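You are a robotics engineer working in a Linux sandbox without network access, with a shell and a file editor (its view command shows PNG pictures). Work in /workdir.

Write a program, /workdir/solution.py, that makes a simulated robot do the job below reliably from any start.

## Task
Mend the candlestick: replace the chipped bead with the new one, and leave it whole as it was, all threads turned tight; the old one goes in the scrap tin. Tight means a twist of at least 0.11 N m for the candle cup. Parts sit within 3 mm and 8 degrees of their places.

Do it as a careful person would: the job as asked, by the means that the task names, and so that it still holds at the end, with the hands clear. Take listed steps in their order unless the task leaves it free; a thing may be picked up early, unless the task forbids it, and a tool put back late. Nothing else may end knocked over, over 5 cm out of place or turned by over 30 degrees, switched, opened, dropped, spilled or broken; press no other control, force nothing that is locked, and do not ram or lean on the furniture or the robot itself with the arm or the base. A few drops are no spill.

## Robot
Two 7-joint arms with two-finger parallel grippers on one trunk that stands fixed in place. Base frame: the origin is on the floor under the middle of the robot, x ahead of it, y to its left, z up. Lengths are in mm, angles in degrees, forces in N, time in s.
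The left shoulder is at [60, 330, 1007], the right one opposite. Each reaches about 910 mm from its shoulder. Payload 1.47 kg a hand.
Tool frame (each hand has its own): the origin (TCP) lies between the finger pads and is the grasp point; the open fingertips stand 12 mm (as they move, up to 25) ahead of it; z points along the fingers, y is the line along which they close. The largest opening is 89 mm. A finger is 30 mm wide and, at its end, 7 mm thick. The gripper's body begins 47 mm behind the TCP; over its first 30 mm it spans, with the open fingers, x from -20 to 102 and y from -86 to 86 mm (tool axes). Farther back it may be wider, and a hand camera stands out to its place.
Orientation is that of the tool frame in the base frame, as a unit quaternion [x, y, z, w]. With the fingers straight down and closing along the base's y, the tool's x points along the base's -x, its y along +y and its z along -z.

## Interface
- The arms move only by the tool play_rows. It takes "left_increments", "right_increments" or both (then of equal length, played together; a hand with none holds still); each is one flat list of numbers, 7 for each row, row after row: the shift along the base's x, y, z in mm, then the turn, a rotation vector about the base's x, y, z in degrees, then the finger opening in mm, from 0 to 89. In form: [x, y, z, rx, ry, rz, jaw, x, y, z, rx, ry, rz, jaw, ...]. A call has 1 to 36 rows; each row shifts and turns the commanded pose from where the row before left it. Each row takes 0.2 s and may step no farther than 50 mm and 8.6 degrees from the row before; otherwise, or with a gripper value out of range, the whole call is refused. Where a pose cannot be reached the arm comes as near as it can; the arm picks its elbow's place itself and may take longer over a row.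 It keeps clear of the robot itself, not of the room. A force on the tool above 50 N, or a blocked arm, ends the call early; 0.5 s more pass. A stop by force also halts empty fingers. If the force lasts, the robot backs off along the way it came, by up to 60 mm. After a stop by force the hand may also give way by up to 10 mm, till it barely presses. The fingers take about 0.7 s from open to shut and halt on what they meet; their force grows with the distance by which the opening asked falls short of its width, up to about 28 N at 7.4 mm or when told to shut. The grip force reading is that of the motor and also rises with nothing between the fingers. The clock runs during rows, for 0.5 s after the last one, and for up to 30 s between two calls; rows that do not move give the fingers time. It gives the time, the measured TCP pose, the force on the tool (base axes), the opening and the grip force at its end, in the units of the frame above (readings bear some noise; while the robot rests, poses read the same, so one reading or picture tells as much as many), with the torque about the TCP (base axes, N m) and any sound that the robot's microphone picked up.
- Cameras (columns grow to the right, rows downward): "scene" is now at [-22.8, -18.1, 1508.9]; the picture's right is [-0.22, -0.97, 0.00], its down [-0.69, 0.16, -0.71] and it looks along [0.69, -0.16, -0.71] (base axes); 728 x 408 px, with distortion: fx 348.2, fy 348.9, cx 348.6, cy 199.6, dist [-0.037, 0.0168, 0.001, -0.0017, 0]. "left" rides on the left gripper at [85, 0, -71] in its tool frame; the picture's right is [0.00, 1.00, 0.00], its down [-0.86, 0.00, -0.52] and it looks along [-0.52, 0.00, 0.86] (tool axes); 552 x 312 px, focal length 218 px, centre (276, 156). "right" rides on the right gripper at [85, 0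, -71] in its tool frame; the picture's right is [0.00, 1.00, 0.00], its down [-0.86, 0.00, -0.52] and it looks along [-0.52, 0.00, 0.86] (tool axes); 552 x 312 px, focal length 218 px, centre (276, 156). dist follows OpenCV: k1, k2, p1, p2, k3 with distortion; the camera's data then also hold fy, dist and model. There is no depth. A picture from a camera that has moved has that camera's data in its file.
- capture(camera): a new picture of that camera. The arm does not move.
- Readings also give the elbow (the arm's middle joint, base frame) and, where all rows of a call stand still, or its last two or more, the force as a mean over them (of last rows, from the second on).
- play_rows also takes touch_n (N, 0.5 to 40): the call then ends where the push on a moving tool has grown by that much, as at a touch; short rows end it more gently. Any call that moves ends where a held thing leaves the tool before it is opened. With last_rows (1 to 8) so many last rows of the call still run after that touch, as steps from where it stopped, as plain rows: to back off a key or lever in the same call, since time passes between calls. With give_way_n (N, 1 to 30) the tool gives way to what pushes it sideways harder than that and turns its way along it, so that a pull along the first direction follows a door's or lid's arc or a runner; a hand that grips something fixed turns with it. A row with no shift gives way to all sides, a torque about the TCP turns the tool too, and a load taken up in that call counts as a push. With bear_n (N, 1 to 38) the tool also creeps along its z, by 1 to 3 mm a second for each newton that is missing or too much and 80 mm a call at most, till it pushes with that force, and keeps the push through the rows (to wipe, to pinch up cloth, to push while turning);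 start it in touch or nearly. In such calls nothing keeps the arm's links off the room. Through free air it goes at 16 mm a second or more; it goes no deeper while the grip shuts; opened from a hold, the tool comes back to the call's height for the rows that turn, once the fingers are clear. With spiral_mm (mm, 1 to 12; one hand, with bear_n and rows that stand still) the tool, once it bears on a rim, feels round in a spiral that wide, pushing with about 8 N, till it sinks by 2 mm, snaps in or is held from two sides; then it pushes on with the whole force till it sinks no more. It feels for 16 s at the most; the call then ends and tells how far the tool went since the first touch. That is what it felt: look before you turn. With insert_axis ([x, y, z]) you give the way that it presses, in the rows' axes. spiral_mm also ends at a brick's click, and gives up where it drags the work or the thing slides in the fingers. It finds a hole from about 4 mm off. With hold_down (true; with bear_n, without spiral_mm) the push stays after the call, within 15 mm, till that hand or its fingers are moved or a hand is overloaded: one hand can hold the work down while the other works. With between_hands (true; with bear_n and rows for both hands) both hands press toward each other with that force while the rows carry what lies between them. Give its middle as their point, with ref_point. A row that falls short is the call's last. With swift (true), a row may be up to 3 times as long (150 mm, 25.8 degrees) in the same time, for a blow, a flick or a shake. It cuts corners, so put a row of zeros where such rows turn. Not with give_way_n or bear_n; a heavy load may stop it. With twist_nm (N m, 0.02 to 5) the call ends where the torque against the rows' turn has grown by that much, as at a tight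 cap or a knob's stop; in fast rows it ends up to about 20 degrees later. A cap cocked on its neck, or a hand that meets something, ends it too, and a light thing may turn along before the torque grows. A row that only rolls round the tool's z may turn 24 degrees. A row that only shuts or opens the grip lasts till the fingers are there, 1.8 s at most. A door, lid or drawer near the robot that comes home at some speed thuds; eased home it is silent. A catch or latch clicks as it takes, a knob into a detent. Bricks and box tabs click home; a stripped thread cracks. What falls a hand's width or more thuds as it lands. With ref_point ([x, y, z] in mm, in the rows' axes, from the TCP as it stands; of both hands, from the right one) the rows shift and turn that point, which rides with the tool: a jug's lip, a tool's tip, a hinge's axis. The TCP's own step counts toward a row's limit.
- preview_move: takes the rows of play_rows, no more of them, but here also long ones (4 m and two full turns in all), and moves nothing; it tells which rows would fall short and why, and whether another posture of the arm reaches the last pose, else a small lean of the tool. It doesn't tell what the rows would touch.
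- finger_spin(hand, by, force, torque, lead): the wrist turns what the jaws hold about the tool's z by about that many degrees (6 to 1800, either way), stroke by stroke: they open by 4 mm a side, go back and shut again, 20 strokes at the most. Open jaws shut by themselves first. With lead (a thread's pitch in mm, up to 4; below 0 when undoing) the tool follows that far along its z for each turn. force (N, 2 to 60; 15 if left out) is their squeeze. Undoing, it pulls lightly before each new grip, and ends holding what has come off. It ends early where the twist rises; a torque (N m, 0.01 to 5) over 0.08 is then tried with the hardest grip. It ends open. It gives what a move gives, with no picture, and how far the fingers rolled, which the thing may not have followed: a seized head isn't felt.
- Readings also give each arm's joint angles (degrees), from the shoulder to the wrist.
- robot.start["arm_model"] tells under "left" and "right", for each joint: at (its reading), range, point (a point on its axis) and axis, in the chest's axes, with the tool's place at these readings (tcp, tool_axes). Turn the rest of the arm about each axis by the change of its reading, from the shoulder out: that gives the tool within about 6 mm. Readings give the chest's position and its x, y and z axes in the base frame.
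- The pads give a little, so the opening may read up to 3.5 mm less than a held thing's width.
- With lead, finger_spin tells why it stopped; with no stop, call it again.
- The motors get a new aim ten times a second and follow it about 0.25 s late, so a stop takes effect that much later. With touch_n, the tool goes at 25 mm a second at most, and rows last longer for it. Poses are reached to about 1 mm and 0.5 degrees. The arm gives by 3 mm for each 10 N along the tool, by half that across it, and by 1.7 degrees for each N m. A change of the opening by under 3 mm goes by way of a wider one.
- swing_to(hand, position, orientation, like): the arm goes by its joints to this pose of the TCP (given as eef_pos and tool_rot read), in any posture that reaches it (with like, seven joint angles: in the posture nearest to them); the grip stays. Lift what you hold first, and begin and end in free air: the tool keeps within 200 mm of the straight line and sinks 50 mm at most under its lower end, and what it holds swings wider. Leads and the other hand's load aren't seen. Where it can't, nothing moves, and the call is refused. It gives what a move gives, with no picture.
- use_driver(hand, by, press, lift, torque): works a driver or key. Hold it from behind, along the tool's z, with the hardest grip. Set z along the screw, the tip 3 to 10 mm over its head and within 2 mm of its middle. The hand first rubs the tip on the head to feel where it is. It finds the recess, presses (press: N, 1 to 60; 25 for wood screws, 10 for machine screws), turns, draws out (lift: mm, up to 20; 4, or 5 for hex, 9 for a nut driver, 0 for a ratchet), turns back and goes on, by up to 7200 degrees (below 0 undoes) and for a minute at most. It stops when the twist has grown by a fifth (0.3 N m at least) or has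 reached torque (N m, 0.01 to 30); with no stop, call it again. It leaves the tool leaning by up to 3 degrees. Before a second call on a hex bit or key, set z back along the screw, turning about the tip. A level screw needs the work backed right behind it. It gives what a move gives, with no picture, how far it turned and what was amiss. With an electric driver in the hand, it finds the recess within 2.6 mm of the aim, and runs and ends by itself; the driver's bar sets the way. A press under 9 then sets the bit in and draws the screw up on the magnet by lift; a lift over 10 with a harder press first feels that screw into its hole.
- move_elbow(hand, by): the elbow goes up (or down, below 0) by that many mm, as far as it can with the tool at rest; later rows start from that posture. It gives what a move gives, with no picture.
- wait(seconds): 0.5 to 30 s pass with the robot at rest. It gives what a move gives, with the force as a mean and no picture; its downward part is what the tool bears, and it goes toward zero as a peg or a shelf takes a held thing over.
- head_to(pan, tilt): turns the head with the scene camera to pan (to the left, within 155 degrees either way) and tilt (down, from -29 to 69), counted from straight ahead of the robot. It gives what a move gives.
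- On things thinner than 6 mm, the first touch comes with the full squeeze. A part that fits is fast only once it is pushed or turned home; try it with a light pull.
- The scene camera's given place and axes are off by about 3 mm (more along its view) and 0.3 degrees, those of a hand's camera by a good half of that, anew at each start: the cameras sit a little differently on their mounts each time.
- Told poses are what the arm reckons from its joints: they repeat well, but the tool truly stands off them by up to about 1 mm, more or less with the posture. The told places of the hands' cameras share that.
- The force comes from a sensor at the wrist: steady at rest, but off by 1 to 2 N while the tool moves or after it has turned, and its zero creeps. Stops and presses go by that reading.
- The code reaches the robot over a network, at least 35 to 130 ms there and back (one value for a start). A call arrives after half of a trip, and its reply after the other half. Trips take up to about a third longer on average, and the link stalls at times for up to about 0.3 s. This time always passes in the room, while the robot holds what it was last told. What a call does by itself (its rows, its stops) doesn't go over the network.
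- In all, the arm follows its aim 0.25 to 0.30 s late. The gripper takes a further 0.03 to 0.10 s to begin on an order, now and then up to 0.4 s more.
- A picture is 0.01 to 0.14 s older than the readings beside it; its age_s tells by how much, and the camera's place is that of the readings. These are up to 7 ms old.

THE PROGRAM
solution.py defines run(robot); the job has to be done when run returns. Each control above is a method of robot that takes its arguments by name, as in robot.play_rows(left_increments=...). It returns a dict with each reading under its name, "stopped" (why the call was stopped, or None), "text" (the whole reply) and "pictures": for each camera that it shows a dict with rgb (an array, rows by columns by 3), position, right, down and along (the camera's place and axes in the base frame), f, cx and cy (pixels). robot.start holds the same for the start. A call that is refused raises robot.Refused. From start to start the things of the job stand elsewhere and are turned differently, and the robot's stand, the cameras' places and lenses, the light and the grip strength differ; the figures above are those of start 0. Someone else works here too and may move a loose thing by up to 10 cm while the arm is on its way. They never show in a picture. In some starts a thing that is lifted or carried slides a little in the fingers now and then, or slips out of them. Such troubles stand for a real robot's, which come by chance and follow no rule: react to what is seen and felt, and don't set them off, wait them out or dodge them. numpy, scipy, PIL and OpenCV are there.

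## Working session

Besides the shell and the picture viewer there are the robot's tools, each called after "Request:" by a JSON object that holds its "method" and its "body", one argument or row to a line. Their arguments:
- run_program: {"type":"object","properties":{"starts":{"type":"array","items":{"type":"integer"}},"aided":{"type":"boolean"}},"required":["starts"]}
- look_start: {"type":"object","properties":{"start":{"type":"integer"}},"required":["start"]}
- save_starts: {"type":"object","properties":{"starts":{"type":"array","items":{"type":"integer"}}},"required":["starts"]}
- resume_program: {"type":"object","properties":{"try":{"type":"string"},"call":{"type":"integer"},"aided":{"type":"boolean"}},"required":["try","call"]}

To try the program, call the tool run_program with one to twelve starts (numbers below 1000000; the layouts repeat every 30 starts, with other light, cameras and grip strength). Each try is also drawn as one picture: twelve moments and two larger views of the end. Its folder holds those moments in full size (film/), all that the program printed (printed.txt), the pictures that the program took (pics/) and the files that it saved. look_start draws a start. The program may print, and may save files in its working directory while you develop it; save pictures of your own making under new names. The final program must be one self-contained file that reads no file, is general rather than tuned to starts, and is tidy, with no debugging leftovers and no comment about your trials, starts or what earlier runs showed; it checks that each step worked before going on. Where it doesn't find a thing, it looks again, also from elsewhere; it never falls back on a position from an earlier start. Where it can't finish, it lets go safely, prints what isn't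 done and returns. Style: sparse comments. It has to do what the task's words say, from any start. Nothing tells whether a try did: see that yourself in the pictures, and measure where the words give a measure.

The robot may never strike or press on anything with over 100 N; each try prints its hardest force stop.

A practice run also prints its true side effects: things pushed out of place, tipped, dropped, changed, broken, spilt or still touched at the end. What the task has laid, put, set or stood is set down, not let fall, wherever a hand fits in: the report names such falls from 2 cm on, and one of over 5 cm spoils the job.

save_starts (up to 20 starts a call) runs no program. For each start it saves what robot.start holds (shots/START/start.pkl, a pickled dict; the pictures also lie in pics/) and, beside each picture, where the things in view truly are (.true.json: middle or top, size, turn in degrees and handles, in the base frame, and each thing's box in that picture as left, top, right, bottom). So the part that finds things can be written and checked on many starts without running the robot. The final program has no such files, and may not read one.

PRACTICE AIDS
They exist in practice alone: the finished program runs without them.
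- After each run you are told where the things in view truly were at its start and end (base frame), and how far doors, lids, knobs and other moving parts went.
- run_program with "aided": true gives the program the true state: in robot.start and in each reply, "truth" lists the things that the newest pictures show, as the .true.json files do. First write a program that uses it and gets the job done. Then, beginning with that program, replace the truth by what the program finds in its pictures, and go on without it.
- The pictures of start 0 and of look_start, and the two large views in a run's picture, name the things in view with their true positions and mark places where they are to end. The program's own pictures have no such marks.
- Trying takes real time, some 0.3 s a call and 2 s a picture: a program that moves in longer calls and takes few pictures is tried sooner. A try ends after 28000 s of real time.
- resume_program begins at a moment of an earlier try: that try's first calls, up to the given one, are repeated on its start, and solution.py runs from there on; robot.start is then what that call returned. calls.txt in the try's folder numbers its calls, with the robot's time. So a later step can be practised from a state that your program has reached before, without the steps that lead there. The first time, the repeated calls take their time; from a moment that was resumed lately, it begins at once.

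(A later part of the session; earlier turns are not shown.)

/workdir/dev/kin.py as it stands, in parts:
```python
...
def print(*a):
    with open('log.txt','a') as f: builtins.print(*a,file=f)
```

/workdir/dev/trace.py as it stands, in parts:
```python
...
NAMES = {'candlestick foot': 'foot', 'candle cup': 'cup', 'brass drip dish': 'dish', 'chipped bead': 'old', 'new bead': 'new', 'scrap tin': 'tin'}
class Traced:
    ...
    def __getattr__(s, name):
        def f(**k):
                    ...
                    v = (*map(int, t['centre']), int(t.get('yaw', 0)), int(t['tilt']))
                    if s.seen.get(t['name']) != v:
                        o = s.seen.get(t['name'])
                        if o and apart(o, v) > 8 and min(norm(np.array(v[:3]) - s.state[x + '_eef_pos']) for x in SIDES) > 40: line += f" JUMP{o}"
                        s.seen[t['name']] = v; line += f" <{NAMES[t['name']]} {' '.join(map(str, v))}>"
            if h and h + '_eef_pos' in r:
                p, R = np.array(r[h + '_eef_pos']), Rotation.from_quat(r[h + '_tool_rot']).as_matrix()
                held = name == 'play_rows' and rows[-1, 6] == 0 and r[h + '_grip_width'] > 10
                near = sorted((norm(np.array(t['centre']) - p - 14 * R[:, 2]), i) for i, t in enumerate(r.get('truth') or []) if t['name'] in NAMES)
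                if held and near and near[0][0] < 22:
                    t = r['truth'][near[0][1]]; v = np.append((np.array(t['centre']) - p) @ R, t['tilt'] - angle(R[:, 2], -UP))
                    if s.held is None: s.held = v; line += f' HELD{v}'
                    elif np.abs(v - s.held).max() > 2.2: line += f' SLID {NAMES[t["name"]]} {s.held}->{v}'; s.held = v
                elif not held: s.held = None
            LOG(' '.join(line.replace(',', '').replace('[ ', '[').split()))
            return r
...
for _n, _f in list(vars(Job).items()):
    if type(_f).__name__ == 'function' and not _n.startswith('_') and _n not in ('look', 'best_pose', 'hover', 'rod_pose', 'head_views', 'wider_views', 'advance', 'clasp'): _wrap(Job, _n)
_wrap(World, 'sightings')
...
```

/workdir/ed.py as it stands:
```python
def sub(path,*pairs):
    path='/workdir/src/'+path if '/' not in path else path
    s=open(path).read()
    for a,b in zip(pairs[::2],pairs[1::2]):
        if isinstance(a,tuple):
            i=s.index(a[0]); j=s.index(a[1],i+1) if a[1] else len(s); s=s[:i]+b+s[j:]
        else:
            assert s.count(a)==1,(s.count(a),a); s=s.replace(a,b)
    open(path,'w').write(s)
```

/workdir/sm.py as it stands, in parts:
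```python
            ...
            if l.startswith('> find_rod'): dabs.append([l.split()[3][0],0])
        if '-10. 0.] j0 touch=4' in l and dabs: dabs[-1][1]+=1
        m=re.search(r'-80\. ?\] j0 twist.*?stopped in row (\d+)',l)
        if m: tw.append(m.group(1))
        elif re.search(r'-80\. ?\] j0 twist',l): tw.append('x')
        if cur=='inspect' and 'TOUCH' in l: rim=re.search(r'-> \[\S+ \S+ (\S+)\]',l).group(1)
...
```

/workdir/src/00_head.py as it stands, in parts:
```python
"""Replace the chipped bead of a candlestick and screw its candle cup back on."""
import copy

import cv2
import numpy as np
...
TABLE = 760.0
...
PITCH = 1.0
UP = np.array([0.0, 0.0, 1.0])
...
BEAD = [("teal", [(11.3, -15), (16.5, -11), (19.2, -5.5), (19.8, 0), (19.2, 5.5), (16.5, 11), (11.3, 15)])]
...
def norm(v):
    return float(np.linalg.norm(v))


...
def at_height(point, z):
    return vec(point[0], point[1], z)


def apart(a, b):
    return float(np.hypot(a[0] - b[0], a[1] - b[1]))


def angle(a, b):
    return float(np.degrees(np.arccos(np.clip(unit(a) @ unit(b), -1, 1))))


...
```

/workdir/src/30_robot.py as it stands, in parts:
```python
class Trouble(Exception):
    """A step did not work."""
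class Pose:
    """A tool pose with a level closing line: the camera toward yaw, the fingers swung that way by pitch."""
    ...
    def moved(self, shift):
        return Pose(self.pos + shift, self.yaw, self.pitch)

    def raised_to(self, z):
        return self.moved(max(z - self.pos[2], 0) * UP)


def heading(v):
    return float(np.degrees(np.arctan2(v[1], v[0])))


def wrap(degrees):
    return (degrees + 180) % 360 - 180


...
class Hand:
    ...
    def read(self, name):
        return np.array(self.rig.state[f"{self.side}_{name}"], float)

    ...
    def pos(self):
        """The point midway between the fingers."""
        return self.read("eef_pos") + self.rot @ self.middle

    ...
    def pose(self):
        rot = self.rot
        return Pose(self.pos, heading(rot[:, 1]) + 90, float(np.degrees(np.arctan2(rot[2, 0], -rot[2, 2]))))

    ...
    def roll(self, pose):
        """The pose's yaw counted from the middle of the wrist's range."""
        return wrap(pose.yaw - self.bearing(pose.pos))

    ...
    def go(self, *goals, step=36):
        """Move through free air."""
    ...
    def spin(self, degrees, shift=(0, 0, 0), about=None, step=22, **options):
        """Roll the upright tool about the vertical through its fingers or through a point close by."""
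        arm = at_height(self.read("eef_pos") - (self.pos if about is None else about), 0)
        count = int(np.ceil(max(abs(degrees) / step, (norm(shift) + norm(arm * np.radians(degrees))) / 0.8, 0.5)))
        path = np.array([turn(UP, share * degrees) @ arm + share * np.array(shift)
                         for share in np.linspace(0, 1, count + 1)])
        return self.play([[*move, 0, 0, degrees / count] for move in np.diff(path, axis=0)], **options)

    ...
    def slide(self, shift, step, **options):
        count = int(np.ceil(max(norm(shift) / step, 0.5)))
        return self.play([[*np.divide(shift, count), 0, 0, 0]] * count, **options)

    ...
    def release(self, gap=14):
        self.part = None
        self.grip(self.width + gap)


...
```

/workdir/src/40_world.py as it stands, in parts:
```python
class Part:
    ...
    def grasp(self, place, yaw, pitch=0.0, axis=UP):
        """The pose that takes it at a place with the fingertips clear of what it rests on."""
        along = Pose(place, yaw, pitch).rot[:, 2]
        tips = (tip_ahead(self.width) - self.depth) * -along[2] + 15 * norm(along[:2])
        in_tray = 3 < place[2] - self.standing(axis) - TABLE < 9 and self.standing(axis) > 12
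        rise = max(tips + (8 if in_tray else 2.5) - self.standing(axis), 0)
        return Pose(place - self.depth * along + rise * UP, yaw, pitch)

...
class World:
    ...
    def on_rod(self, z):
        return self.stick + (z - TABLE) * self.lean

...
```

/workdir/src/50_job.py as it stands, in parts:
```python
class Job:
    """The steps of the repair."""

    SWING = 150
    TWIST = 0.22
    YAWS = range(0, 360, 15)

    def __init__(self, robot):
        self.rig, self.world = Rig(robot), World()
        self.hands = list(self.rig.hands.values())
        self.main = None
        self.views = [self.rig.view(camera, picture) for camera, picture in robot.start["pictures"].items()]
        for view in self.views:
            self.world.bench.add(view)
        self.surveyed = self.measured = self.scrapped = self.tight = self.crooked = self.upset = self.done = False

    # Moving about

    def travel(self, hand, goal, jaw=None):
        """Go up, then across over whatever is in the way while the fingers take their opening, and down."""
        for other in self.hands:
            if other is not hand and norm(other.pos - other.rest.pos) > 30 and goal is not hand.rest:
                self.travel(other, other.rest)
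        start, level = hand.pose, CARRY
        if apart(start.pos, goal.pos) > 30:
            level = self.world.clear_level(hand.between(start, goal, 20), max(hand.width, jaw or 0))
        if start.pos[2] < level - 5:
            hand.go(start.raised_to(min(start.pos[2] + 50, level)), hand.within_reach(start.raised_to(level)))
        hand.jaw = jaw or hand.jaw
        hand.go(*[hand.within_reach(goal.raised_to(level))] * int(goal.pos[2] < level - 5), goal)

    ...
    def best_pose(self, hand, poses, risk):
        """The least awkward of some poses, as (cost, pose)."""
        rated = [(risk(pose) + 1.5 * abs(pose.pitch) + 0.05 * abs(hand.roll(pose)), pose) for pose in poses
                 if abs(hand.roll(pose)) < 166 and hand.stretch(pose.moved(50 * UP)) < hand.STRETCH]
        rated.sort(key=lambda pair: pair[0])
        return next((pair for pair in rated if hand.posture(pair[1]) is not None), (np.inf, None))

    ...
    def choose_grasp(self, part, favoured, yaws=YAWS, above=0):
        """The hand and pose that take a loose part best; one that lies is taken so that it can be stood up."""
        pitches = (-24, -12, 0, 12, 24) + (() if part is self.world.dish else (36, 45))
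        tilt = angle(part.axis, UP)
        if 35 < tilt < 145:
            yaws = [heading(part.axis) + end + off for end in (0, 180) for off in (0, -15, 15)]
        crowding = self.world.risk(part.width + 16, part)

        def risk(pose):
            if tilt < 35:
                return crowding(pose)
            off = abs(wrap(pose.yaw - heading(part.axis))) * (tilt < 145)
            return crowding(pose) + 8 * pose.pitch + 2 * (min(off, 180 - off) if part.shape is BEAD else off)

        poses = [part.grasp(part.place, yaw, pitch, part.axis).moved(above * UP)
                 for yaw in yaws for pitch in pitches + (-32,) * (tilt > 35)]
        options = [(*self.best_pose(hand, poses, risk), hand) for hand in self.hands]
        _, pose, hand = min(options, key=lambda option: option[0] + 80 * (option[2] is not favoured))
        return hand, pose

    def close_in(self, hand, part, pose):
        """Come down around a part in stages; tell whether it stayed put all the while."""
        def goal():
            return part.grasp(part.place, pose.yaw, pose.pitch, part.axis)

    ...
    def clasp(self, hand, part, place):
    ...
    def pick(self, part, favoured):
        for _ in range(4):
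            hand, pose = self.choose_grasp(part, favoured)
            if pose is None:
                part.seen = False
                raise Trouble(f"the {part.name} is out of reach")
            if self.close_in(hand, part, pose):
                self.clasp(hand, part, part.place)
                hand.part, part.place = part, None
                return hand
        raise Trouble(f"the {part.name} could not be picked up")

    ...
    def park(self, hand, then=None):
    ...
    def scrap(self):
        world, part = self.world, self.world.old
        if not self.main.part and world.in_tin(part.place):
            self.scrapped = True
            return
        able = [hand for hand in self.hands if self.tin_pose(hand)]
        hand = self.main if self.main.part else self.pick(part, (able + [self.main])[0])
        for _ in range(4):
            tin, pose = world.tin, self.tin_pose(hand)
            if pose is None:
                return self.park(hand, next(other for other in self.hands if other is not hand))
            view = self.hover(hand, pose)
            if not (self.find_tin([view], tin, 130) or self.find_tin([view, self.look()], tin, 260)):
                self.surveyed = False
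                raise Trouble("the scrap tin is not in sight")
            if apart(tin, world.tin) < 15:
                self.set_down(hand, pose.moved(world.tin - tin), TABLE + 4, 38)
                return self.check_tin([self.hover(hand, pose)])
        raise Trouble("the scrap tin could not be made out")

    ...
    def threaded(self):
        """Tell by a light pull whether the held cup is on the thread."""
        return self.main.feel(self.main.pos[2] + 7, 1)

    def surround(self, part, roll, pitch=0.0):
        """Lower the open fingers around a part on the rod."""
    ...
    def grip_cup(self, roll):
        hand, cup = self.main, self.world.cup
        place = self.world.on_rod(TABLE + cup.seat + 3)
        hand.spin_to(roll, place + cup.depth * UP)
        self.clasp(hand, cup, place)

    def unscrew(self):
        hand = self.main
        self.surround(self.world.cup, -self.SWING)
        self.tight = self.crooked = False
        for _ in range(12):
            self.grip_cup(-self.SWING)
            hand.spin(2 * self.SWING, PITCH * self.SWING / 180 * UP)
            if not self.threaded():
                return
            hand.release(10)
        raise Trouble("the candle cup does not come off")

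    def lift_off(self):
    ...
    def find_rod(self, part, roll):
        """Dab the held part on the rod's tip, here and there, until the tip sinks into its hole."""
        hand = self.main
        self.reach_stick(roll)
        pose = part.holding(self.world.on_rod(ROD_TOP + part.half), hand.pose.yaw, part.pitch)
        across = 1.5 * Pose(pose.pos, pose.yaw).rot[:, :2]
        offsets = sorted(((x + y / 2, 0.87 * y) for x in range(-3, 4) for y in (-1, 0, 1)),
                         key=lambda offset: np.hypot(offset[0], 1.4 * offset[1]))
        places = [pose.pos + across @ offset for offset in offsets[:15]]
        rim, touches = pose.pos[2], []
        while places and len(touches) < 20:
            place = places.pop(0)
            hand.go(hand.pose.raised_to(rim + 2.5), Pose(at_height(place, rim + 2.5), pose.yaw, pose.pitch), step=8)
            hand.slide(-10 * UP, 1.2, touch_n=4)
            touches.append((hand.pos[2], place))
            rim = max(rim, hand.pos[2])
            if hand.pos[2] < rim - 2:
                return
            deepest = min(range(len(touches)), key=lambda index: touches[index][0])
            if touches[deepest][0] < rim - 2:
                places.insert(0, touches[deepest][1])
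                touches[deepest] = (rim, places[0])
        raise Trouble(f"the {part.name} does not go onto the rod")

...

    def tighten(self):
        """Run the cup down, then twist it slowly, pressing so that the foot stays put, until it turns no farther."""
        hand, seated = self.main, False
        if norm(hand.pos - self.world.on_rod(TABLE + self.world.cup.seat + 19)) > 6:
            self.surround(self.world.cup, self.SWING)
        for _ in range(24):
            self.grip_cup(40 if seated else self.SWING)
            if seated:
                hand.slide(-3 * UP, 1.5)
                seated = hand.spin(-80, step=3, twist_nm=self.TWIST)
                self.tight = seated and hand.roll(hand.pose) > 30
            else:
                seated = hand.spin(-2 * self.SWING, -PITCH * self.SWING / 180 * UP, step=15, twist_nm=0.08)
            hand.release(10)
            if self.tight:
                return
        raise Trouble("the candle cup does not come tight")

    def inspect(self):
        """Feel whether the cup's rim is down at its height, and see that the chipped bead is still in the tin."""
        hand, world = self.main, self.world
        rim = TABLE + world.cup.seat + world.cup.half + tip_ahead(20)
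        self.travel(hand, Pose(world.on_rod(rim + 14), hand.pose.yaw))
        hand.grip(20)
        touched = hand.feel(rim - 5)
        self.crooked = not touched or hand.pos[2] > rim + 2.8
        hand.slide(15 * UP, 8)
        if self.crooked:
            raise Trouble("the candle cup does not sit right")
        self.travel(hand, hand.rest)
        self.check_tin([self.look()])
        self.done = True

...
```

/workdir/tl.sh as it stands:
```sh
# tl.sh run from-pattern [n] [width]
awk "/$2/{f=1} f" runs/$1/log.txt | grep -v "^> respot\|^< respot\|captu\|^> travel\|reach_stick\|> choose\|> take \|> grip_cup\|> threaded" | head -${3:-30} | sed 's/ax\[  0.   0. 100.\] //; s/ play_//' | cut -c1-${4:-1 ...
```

Request:
{"method": "resume_program", "body": {
  "try": "018_start13",
  "call": 192,
  "aided": true
}}

```text
start 13: the program ran to its end; ended at 639 s after 149 calls; force stops 0; side effects: stick dish is still touched; stick cup is still touched; picture: runs/019_start13/film.png
truly, at the start (base frame, mm): candlestick foot middle [545.0, 16.0, 839.0], turned -92.0 degrees; large blue bead middle [545.0, 16.0, 801.0], turned -92.0 degrees; large yellow bead middle [545.0, 16.0, 823.0], turned -92.0 degrees; large red bead middle [545.0, 16.0, 843.0], turned -92.0 degrees; large yellow bead middle [545.0, 16.0, 863.0], turned -92.0 degrees; new bead middle [603.0, 108.0, 775.0], turned 91.0 degrees; brass drip dish middle [545.0, 16.0, 907.0], turned -92.0 degrees; candle cup middle [545.0, 16.0, 929.0], turned -92.0 degrees; chipped bead middle [545.0, 16.0, 885.0], turned -92.0 degrees; stick scrap top [559.0, -137.0, 764.0], turned -89.0 degrees; spare bead tray middle [522.0, 277.0, 766.0], turned -71.0 degrees; scrap tin middle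 [559.0, -137.0, 774.0], turned -89.0 degrees
truly, at the end (base frame, mm): candlestick foot middle [555.0, 7.0, 839.0], turned -126.0 degrees; large blue bead middle [555.0, 7.0, 801.0], turned -127.0 degrees; large yellow bead middle [555.0, 7.0, 823.0], turned -127.0 degrees; large red bead middle [555.0, 6.0, 843.0], turned -128.0 degrees; large yellow bead middle [555.0, 6.0, 863.0], turned -129.0 degrees; new bead middle [555.0, 7.0, 885.0], turned -39.0 degrees; brass drip dish middle [555.0, 6.0, 907.0], turned -147.0 degrees; candle cup middle [555.0, 7.0, 929.0], turned 45.0 degrees; chipped bead middle [563.0, -136.0, 779.0], turned -104.0 degrees; stick scrap top [559.0, -137.0, 764.0], turned -89.0 degrees; scrap tin middle [559.0, -137.0, 774.0], turned -89.0 degrees; polished cabochon stone middle [725.0, -170.0, 765.0], turned -90.0 degrees; spare bead tray middle [522.0, 277.0, 766.0], turned -71.0 degrees; polished cabochon stone middle [750.0, -210.0, 765.0], turned -90.0 degrees; round medallion blank middle [720.0, -255.0, 762.0], turned -90.0 degrees; small flowered vase middle [749.0, 303.0, 789.0], turned -150.0 degrees
truly, parts that move: packing drawer slides from 0 (shut) to 320 (open) mm: 0 at the start, 0 to 0 on the way, 0 at the end; tape measure rewind button slides from 0 (shut) to 1 (open) mm: -0 at the start, -0 to -0 on the way, -0 at the end
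(1.5, 0) bear10 True hand 77 foot [0. 0. 0.] cup -166.0 z 947.1
(1.5, 0) give+bear10 True hand 78 foot [0. 0. 0.] cup -167.0 z 946.9
(1.5, 0) givetwist True hand 70 foot [0. 0. 0.] cup -161.0 z 946.4
(1.5, 0) bear15 True hand 92 foot [ 1.  0. -1.] cup -168.0 z 939.1
(0, 1.5) bear10 True hand 77 foot [ 0.  0. -1.] cup -166.0 z 945.4
(0, 1.5) give+bear10 True hand 77 foot [0. 0. 0.] cup -166.0 z 947.3
(0, 1.5) givetwist True hand 73 foot [0. 0. 0.] cup -163.0 z 946.5
(0, 1.5) bear15 True hand 75 foot [0. 0. 0.] cup -164.0 z 944.2
(-1.2, -1.2) bear10 False hand 108 foot [  0. -11. -23.] cup -158.0 z 943.1
(-1.2, -1.2) give+bear10 True hand 70 foot [ 1.  0. -1.] cup -167.0 z 946.2
(-1.2, -1.2) givetwist True hand 66 foot [0. 0. 0.] cup -163.0 z 947.2
(-1.2, -1.2) bear15 True hand 103 foot [ 5.  1. -6.] cup 171.0 z 937.8
```

```bash
cd /workdir && cat > dab.py <<'EOF'
import sys,glob,re,numpy as np
np.set_printoptions(precision=1,suppress=True)
num=lambda s: np.array([float(x) for x in s.split()])
for d in sorted(glob.glob(f'/workdir/runs/{sys.argv[1]}*'),key=lambda s:int(s.split('start')[-1])):
    L=open(d+'/log.txt').read().split('\n'); G=[]; mid=None
    for l in L:
        if l.startswith('> find_rod'): G.append([l.split()[3][0],[]])
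        if 'MID' in l: mid=l.strip()
        if re.search(r'-1\d\.\d? 0\. ?\] j0 touch=4',l) and G:
            m=re.search(r'-> \[(.*?)\] \[(.*?)\]',l); G[-1][1].append((num(m.group(1)),num(m.group(2))[0]))
    print(d.split('_')[-1],mid or '')
    for n,T in G:
        if len(T)>int(sys.argv[2]):
            y=np.radians(T[0][1]); R=np.array([[np.cos(y),np.sin(y)],[np.sin(y),-np.cos(y)]])
            print('   ',n,f'{T[0][0][2]}:',' '.join('(%.1f,%.1f|%.1f)'%(*(R@(p-T[0][0])[:2]),p[2]-T[0][0][2]) for p,_ in T[1:]))
EOF
python dab.py 018 1; grep -h -m1 -A1 "grip_cup -150" runs/018_start{6,8,11,13,2,5}/log.txt | grep -v grip_c | cut -c1-60;  for r in 6 8 11 13 2 5; do grep -h -m1 " 300. *\] j0" runs/018_start$r/log.txt | cut -c1-90; done
```

```text
start2 
    c 954.5: (-1.5,1.2|-3.0)
start4 
start5 
    d 940.4: (-0.9,-0.3|0.1) (0.4,-0.4|-5.7)
start6 
    b 948.0: (-1.4,0.6|-0.7) (1.0,-1.5|1.0) (-1.9,1.4|-6.1)
    d 942.8: (-3.0,-0.9|1.6) (1.2,-0.6|1.0) (-0.9,1.2|-4.7)
    c 952.4: (-0.9,-1.0|0.1) (2.2,0.6|0.1) (-0.2,1.5|0.0) (-0.2,-1.3|0.1) (0.5,0.9|0.1) (1.5,-1.6|0.1) (-1.9,0.1|-2.8)
start8 
    d 941.5: (-1.4,0.5|-0.2) (0.0,0.1|0.0) (-1.7,1.3|-6.0)
    c 952.7: (0.1,-0.0|0.0) (3.0,0.4|2.9) (-0.2,-0.2|1.3) (-0.1,-0.2|-0.1)
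start9 
start10 
    d 941.1: (-1.3,0.3|-5.3)
start11 
    c 954.7: (-0.5,-0.5|0.0) (1.6,-0.4|0.1) (-0.7,0.9|0.2) (0.2,-1.6|0.2) (0.5,0.9|-0.1) (1.9,-1.7|-2.8)
start12 
    b 945.6: (-2.1,-0.1|-5.5)
    d 943.1: (-2.2,-1.4|-2.0)
start13 
    c 953.2: (-0.6,0.8|0.1) (2.4,-0.1|0.1) (-0.2,1.9|-0.1) (0.0,-0.7|0.0) (1.1,1.5|-0.1) (1.6,-1.1|-2.7)
start17 
start22 
13 26.0 play_ l n5 d[0.3 -0.9 3.2 -0.4] j50 -> [672.0 149.7 
--
13 27.9 play_ l n4 d[-0.1 -0.1 2.9 -0.3] j50 -> [590.3 70.4 
--
13 24.8 play_ l n5 d[0.2 0. 3.4 -0.1] j50 -> [505.0 95.9 947
--
13 29.0 play_ l n5 d[0.3 0.2 3.7 -0.1] j50 -> [545.8 17.1 94
--
13 26.6 play_ l n4 d[-0.1 0.2 3. -0.4] j50 -> [657.2 153.1 9
--
14 28.9 play_ l n4 d[-0.4 0.6 2.8 -0.2] j50 -> [625.7 47.6 9
15 30.9 play_ l n14 d[-0.8 0.2 0.8 300. ] j0 -> [672.1 149.4 948.2] [133.5 -0.2 -0.3] F[-0
15 32.5 play_ l n14 d[-0.4 0.2 0.8 300. ] j0 -> [589.9 70.0 949.3] [123.9 0.1 0.1] F[0.8 0
15 29.7 play_ l n14 d[ 0.6 -0.3 0.8 300. ] j0 -> [504.7 94.4 949.1] [122.4 -0.2 -0.1] F[-1
15 33.7 play_ l n14 d[ 0.4 -0.2 0.8 300. ] j0 -> [545.5 15.4 948.6] [117.4 -0.2 0.1] F[-1.
15 31.3 play_ l n14 d[-1.3 0.4 0.8 300. ] j0 -> [656.5 155.7 948.6] [133.8 0.1 -0. ] F[2.5
16 33.6 play_ l n14 d[-0.2 0.1 0.8 300. ] j0 -> [625.9 49.0 948.9] [123.4 -0.1 0.1] F[-0.5
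```

```bash
cd /workdir && cat > _e.py <<'EOF'
from ed import sub
sub('50_job.py',
('    def tighten(self', '    def inspect'), '''    def tighten(self):
        """Run the cup down, then twist it slowly, pressing so that the foot stays put, until it turns no farther."""
        hand, world, stopped = self.main, self.world, False
        if norm(hand.pos - world.on_rod(TABLE + world.cup.seat + 19)) > 6:
            self.surround(world.cup, self.SWING)
        while self.free_strokes > 0:
            self.grip_cup(self.SWING)
            binds = hand.spin(-2 * self.SWING, -PITCH * self.SWING / 180 * UP, step=18, twist_nm=self.TWIST)
            self.free_strokes = 0 if binds else self.free_strokes - 1
            hand.release(10)
        for _ in range(16):
            self.grip_cup(40)
            again, stopped = stopped, hand.spin(-80, step=3, bear_n=8, give_way_n=1, twist_nm=self.TWIST)
            self.tight = again and stopped and hand.roll(hand.pose) > 22
            if not (stopped or self.threaded()):
                hand.part = world.fitted.pop()
                raise Trouble("the candle cup is not on the thread")
            hand.release(10)
            if self.tight:
                return
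        raise Trouble("the candle cup does not come tight")

''',
'TWIST = 0.22', 'TWIST = 0.21',
'''                return
            hand.release(10)
        raise Trouble("the candle cup does not come off")''', '''                return
            self.free_strokes += 1
            hand.release(10)
        raise Trouble("the candle cup does not come off")''',
'''        hand.release(10)
        world.fitted.append(world.cup)''', '''        self.free_strokes -= 1
        hand.release(10)
        world.fitted.append(world.cup)''',
'''        self.main = None
''', '''        self.main, self.free_strokes, self.failed_grasps = None, 0, []
''',
'''        for other in self.hands:
            if other is not hand and norm(other.pos - other.rest.pos) > 30 and goal is not hand.rest:
                self.travel(other, other.rest)
''', '''        other = self.other(hand)
        aside = other.rest.moved([0, other.sign * max(other.sign * (goal.pos - other.rest.pos)[1] + 280, 0), 0])
        if goal.pos[2] < hand.rest.pos[2] and (other.sign * (aside.pos - other.pos)[1] > 30
                                               or other.pos[2] < aside.pos[2] - 30):
            self.travel(other, aside)
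''',
'''    # Moving about
''', '''    # Moving about

    def other(self, hand):
        return next(other for other in self.hands if other is not hand)
''',
'self.park(hand, next(other for other in self.hands if other is not hand))', 'self.park(hand, self.other(hand))',
('        def risk(pose):\n            if tilt', '        _, pose, hand = min'), '''        def risk(hand, pose):
            cost = crowding(pose) + 120 * sum(hand is other and apart(pose.pos, failed.pos) < 20
                                              and abs(wrap(pose.yaw - failed.yaw)) < 40
                                              for other, failed in self.failed_grasps)
            if tilt < 35:
                return cost
            off = abs(wrap(pose.yaw - heading(part.axis))) * (tilt < 145)
            return cost + 8 * pose.pitch + 2 * (min(off, 180 - off) if part.shape is BEAD else off)

        poses = [part.grasp(part.place, yaw, pitch, part.axis).moved(above * UP)
                 for yaw in yaws for pitch in pitches + (-32,) * (tilt > 35)]
        options = [(*self.best_pose(hand, poses, partial(risk, hand)), hand) for hand in self.hands]
''',
'''            if self.close_in(hand, part, pose):
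                self.clasp(hand, part, part.place)
''', '''            self.failed_grasps.append((hand, pose))
            if self.close_in(hand, part, pose):
                self.clasp(hand, part, part.place)
                self.failed_grasps.clear()
''',
('        offsets = sorted(', '            rim = max(rim'), '''        offsets = sorted(((x + y / 2, 0.87 * y) for x in range(-4, 5) for y in range(-2, 3)),
                         key=lambda offset: np.hypot(offset[0], 1.2 * offset[1]))
        places = [pose.pos + across @ offset for offset in offsets[:25]]
        rim, touches = pose.pos[2], []
        while places and len(touches) < 30:
            place, above = places.pop(0), 2.5 if touches else 12
            hand.go(hand.pose.raised_to(rim + above), Pose(at_height(place, rim + above), pose.yaw, pose.pitch), step=8)
            hand.slide(-(above + 7.5) * UP, 1.2, touch_n=4)
            touches.append((hand.pos[2], place))
''')
sub('00_head.py','import copy\n','import copy\nfrom functools import partial\n')
sub('/workdir/dev/trace.py',"t['tilt'] - angle(R[:, 2], -UP))","abs(t['tilt'] - angle(R[:, 2], -UP)))", "if t['name'] in NAMES)\n", "if t['name'] in NAMES and 'tin' not in t['name'])\n","'advance', 'clasp')","'advance', 'clasp', 'other', 'tin_pose')")
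sub('/workdir/sm.py',"if '-10. 0.] j0 touch=4' in l","if re.search(r'-1[09]\\.5? 0\\. ?\\] j0 touch=4',l)", r"j0 twist.*?stopped", r"j0 bear.*?stopped", r"-80\. ?\] j0 twist'", r"-80\. ?\] j0 bear'")
EOF
python _e.py; sh build.sh; sh tl.sh 018_start22 "^166 " 200 250 | grep -v "^   fit\|^< \(circle\|take\|pick\|close\)" | sed 's/<new[^>]*>//; s/<dish[^>]*>//' | cut -c1-190 | head -64
```

```text
166 296.4 r n6 d[ 0. 0. 179.5 -0. ] j0 -> [662.1 -112.0 975.3] [15.1 -0.1 -0.4] F[0.2 0.2 -0.3] T0.0 w0.0 !heard: thud stopped in row 6 (right hand): the held thing left the tool; the comman
< travel RAISED Trouble('the candle cup slipped out of the fingers')
< find_rod RAISED Trouble('the candle cup slipped out of the fingers')
< start_cup RAISED Trouble('the candle cup slipped out of the fingers')
> empty_hands
167 297.4 r n1 d[0. 0. 0. 0.] j14 -> [662.0 -112.0 975.2] [15.1 -0.1 -0.4] F[0.0 -0.2 -0.2] T0.0 w13.9
> seek candle cup
> circle_stick
168 301.9 r n19 d[-117.9 65.9 -0.2 135.3] j55 -> [543.6 -45.1 975.1] [150.3 0. -0.4] F[0.1 -1.4 -0.2] T0.01 w55.1
170 304.0 r n6 d[ 0.3 -0.7 -0.1 -119.8] j55 -> [544.7 -46.7 974.7] [30.3 0. 0. ] F[0.1 -0.2 -0.4] T0.0 w55.1
172 306.0 r n6 d[ -0.2 0.6 0.3 -120. ] j55 -> [544.1 -45.3 975.2] [-89.5 -0.1 -0.1] F[0.5 -0.4 0.0] T-0.01 w55.1
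> sightings candle cup [view view view view]
< sightings [[655.1 -88.4 779. ] [ 870.4 -155.9  779. ] [849.9 -67.3 779. ] [853.4  41.3 779. ] [873.3  95.2 779. ]] cpu 0.1
> examine candle cup [655.1 -88.4 779. ]
< choose_grasp [right Pose([655.1 -88.4 855. ] 15 0)] cpu 0.1
175 311.0 r n18 d[110.9 -42.7 -120.2 104.5] j70 -> [654.9 -88.1 855.4] [15.3 0. -0.2] F[0.2 0.1 -0.1] T0.01 w70.5
< choose_grasp [right Pose([655.1 -88.4 855. ] 315 0)] cpu 0.1
177 312.9 r n4 d[-0. 0. 119.6 0. ] j70 -> [654.0 -87.7 974.5] [15.3 -0.3 0.3] F[0.2 0.2 -0.3] T-0.01 w70.5
178 316.1 r n13 d[ 1.4 -0.4 -119.5 -60.3] j70 -> [656.7 -88.7 856.8] [-45. 0.3 0. ] F[-0.1 -0.3 -0.2] T0.0 w70.5
< examine True cpu 1.7
> pick candle cup right
< choose_grasp [right Pose([657.5 -80.6 791.6] 92 -32)] cpu 0.1
> close_in right candle cup Pose([657.5 -80.6 791.6] 92 -32)
180 319.9 r n4 d[ 0. 0. 118.2 -0. ] j70 -> [657.3 -88.6 973.2] [-45. 0.3 0. ] F[0.1 0.2 -0.6] T-0.01 w69.9
181 324.4 r n19 d[-13.6 2.4 1.8 136.9] j42 -> [642.9 -86.2 975.0] [91.7 32.1 -0.1] F[0.3 -1.1 -0.8] T-0.02 w42.0
183 326.2 r n4 d[ 15.4 4.9 -139. 0.1] j42 -> [658.7 -81.0 837.2] [92. 31.8 -0.2] F[-0.3 -0.4 0.3] T0.04 w42.3
185 330.1 r n10 d[-1.8 1.1 -46.2 0. ] j42 touch=4 -> [657.1 -79.7 790.5] [92.1 31.7 -0.1] F[-0.2 0.0 -0.2] T0.03 w42.3
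187 332.1 r n1 d[0. 0. 0. 0.] j0 -> [657.1 -79.8 790.4] [92.1 31.7 -0.1] F[0.1 0.1 0.1] T0.0 w26.4 <cup 657 -90 773 1 89> HELD[0.5 -0.5 20.2 57.3]
> park right
< choose_spot [80.79 Pose([ 653.5 -121.5  789.1] 45 53)] cpu 0.6
188 334.6 r n6 d[-12.8 -5.4 184.6 -0. ] j0 -> [648.5 -82.7 942.9] [91.8 31.3 -0.9] F[-1.3 0.1 2.4] T0.11 w0.0 !stopped in row 6 (right hand): the held thing left the tool; the commanded pose
< travel RAISED Trouble('the candle cup slipped out of the fingers')
< park RAISED Trouble('the candle cup slipped out of the fingers')
> empty_hands
189 335.6 r n1 d[0. 0. 0. 0.] j14 -> [647.8 -83.1 937.7] [92.2 31.5 -0.2] F[0.0 0.2 0.1] T0.0 w13.9
> seek candle cup
> circle_stick
190 337.1 r n3 d[-3.2 -1.3 37.3 -0. ] j14 -> [644.6 -84.0 975.8] [92.1 31.5 -0.2] F[-0.1 0.2 -0.2] T0.02 w13.9
191 339.5 r n9 d[-100.6 37.5 -0.8 58.1] j55 -> [543.5 -46.6 973.7] [150.5 -0.1 -0.1] F[0.6 -1.0 -0.2] T0.01 w55.1
193 341.6 r n6 d[ 0.5 1.2 1.3 -120.1] j55 -> [544.3 -45.4 975.7] [30.2 0.1 0.4] F[0.0 0.2 0.2] T0.0 w55.1
195 344.0 r n6 d[ 0.3 -0.4 -0.7 -119.8] j55 -> [544.4 -45.8 974.7] [-89.6 0.3 0.2] F[-0.3 -0.3 0.3] T0.01 w55.1
> sightings candle cup [view view view view]
< sightings [[654. -83. 779.] [ 871.1 -154.4  779. ] [850.4 -67.9 779. ] [883.5  90.6 779. ] [965.5 204.3 779. ]] cpu 0.1
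> examine candle cup [654. -83. 779.]
< choose_grasp [right Pose([654. -83. 855.] 15 0)] cpu 0.2
198 349.3 r n18 d[109.5 -36.8 -119.7 104.6] j70 -> [654.2 -82.5 854.3] [15.1 -0.2 -0. ] F[0.0 0.0 -0.5] T0.0 w69.9
< choose_grasp [right Pose([654. -83. 855.] 315 0)] cpu 0.2
200 351.2 r n4 d[-0. 0. 120.7 0. ] j70 -> [654.3 -82.6 975.8] [15.1 -0.4 0.1] F[0.0 0.1 0.7] T0.01 w69.9
201 354.5 r n13 d[ 0. -0.1 -120.8 -60.1] j70 -> [654.0 -83.1 854.7] [-44.9 0.1 -0. ] F[-0.5 0.2 0.2] T0.01 w69.9
< examine True cpu 1.9
> pick candle cup right
< choose_grasp [right Pose([656.5 -75.1 791.5] 92 -32)] cpu 0.1
> close_in right candle cup Pose([656.5 -75.1 791.5] 92 -32)
203 357.7 r n4 d[ 0. 0. 120.3 0. ] j70 -> [654.4 -82.3 975.3] [-44.9 0.1 -0. ] F[0.2 0.6 0.3] T0.0 w69.9
204 362.4 r n19 d[-13. 1. -0.3 137.2] j42 -> [641.0 -81.4 975.0] [92.2 31.8 0. ] F[0.0 -0.1 0.1] T0.01 w42.0
206 364.2 r n4 d[ 15.4 6.6 -139. 0.1] j42 -> [656.7 -75.1 836.8] [92.4 32.4 0. ] F[0.4 0.0 1.0] T-0.02 w42.0
208 367.2 r n10 d[-1. 1.1 -45.8 0. ] j42 touch=4 -> [655.6 -74.1 789.5] [92.3 32.3 -0.1] F[-0.1 0.5 0.3] T0.0 w42.0
210 368.8 r n1 d[0. 0. 0. 0.] j0 -> [655.7 -74.0 789.7] [92.4 32.2 0. ] F[0.3 0.5 1.5] T0.01 w26.7 <cup 656 -84 773 2 90> HELD[0.4 -0.1 19.5 57.8]
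> park right
< choose_spot [80.16 Pose([ 653.6 -121.4  789.2] 45 52)] cpu 0.5
211 371.3 r n6 d[-15. -6.5 185.3 0. ] j0 -> [639.5 -80.5 975.2] [92.4 32.3 0.1] F[-0.3 0.5 -0.1] T0.02 w26.7 <cup 640 -90 959 2 90>
212 374.7 r n13 d[13.8 -40.6 -0.2 -47.3] j0 -> [654.3 -121.0 974.9] [44.9 -52. -0. ] F[0.1 0.5 0.0] T-0.03 w26.7 <cup 665 -110 963 -71 6> SLID cup [0.4 -0.1 19.5 57.8]->[ 0.1 -0.3 19.4 -46. 
> set_down right Pose([ 653.6 -121.4  789.2] 45 52) 760.00 22
214 376.6 r n5 d[ -1. -0.1 -164. 0.2] j0 -> [654.5 -120.1 811.0] [44.9 -52.2 -0. ] F[-0.5 0.5 0.2] T-0.09 w26.7 <cup 665 -109 799 -71 6>
```

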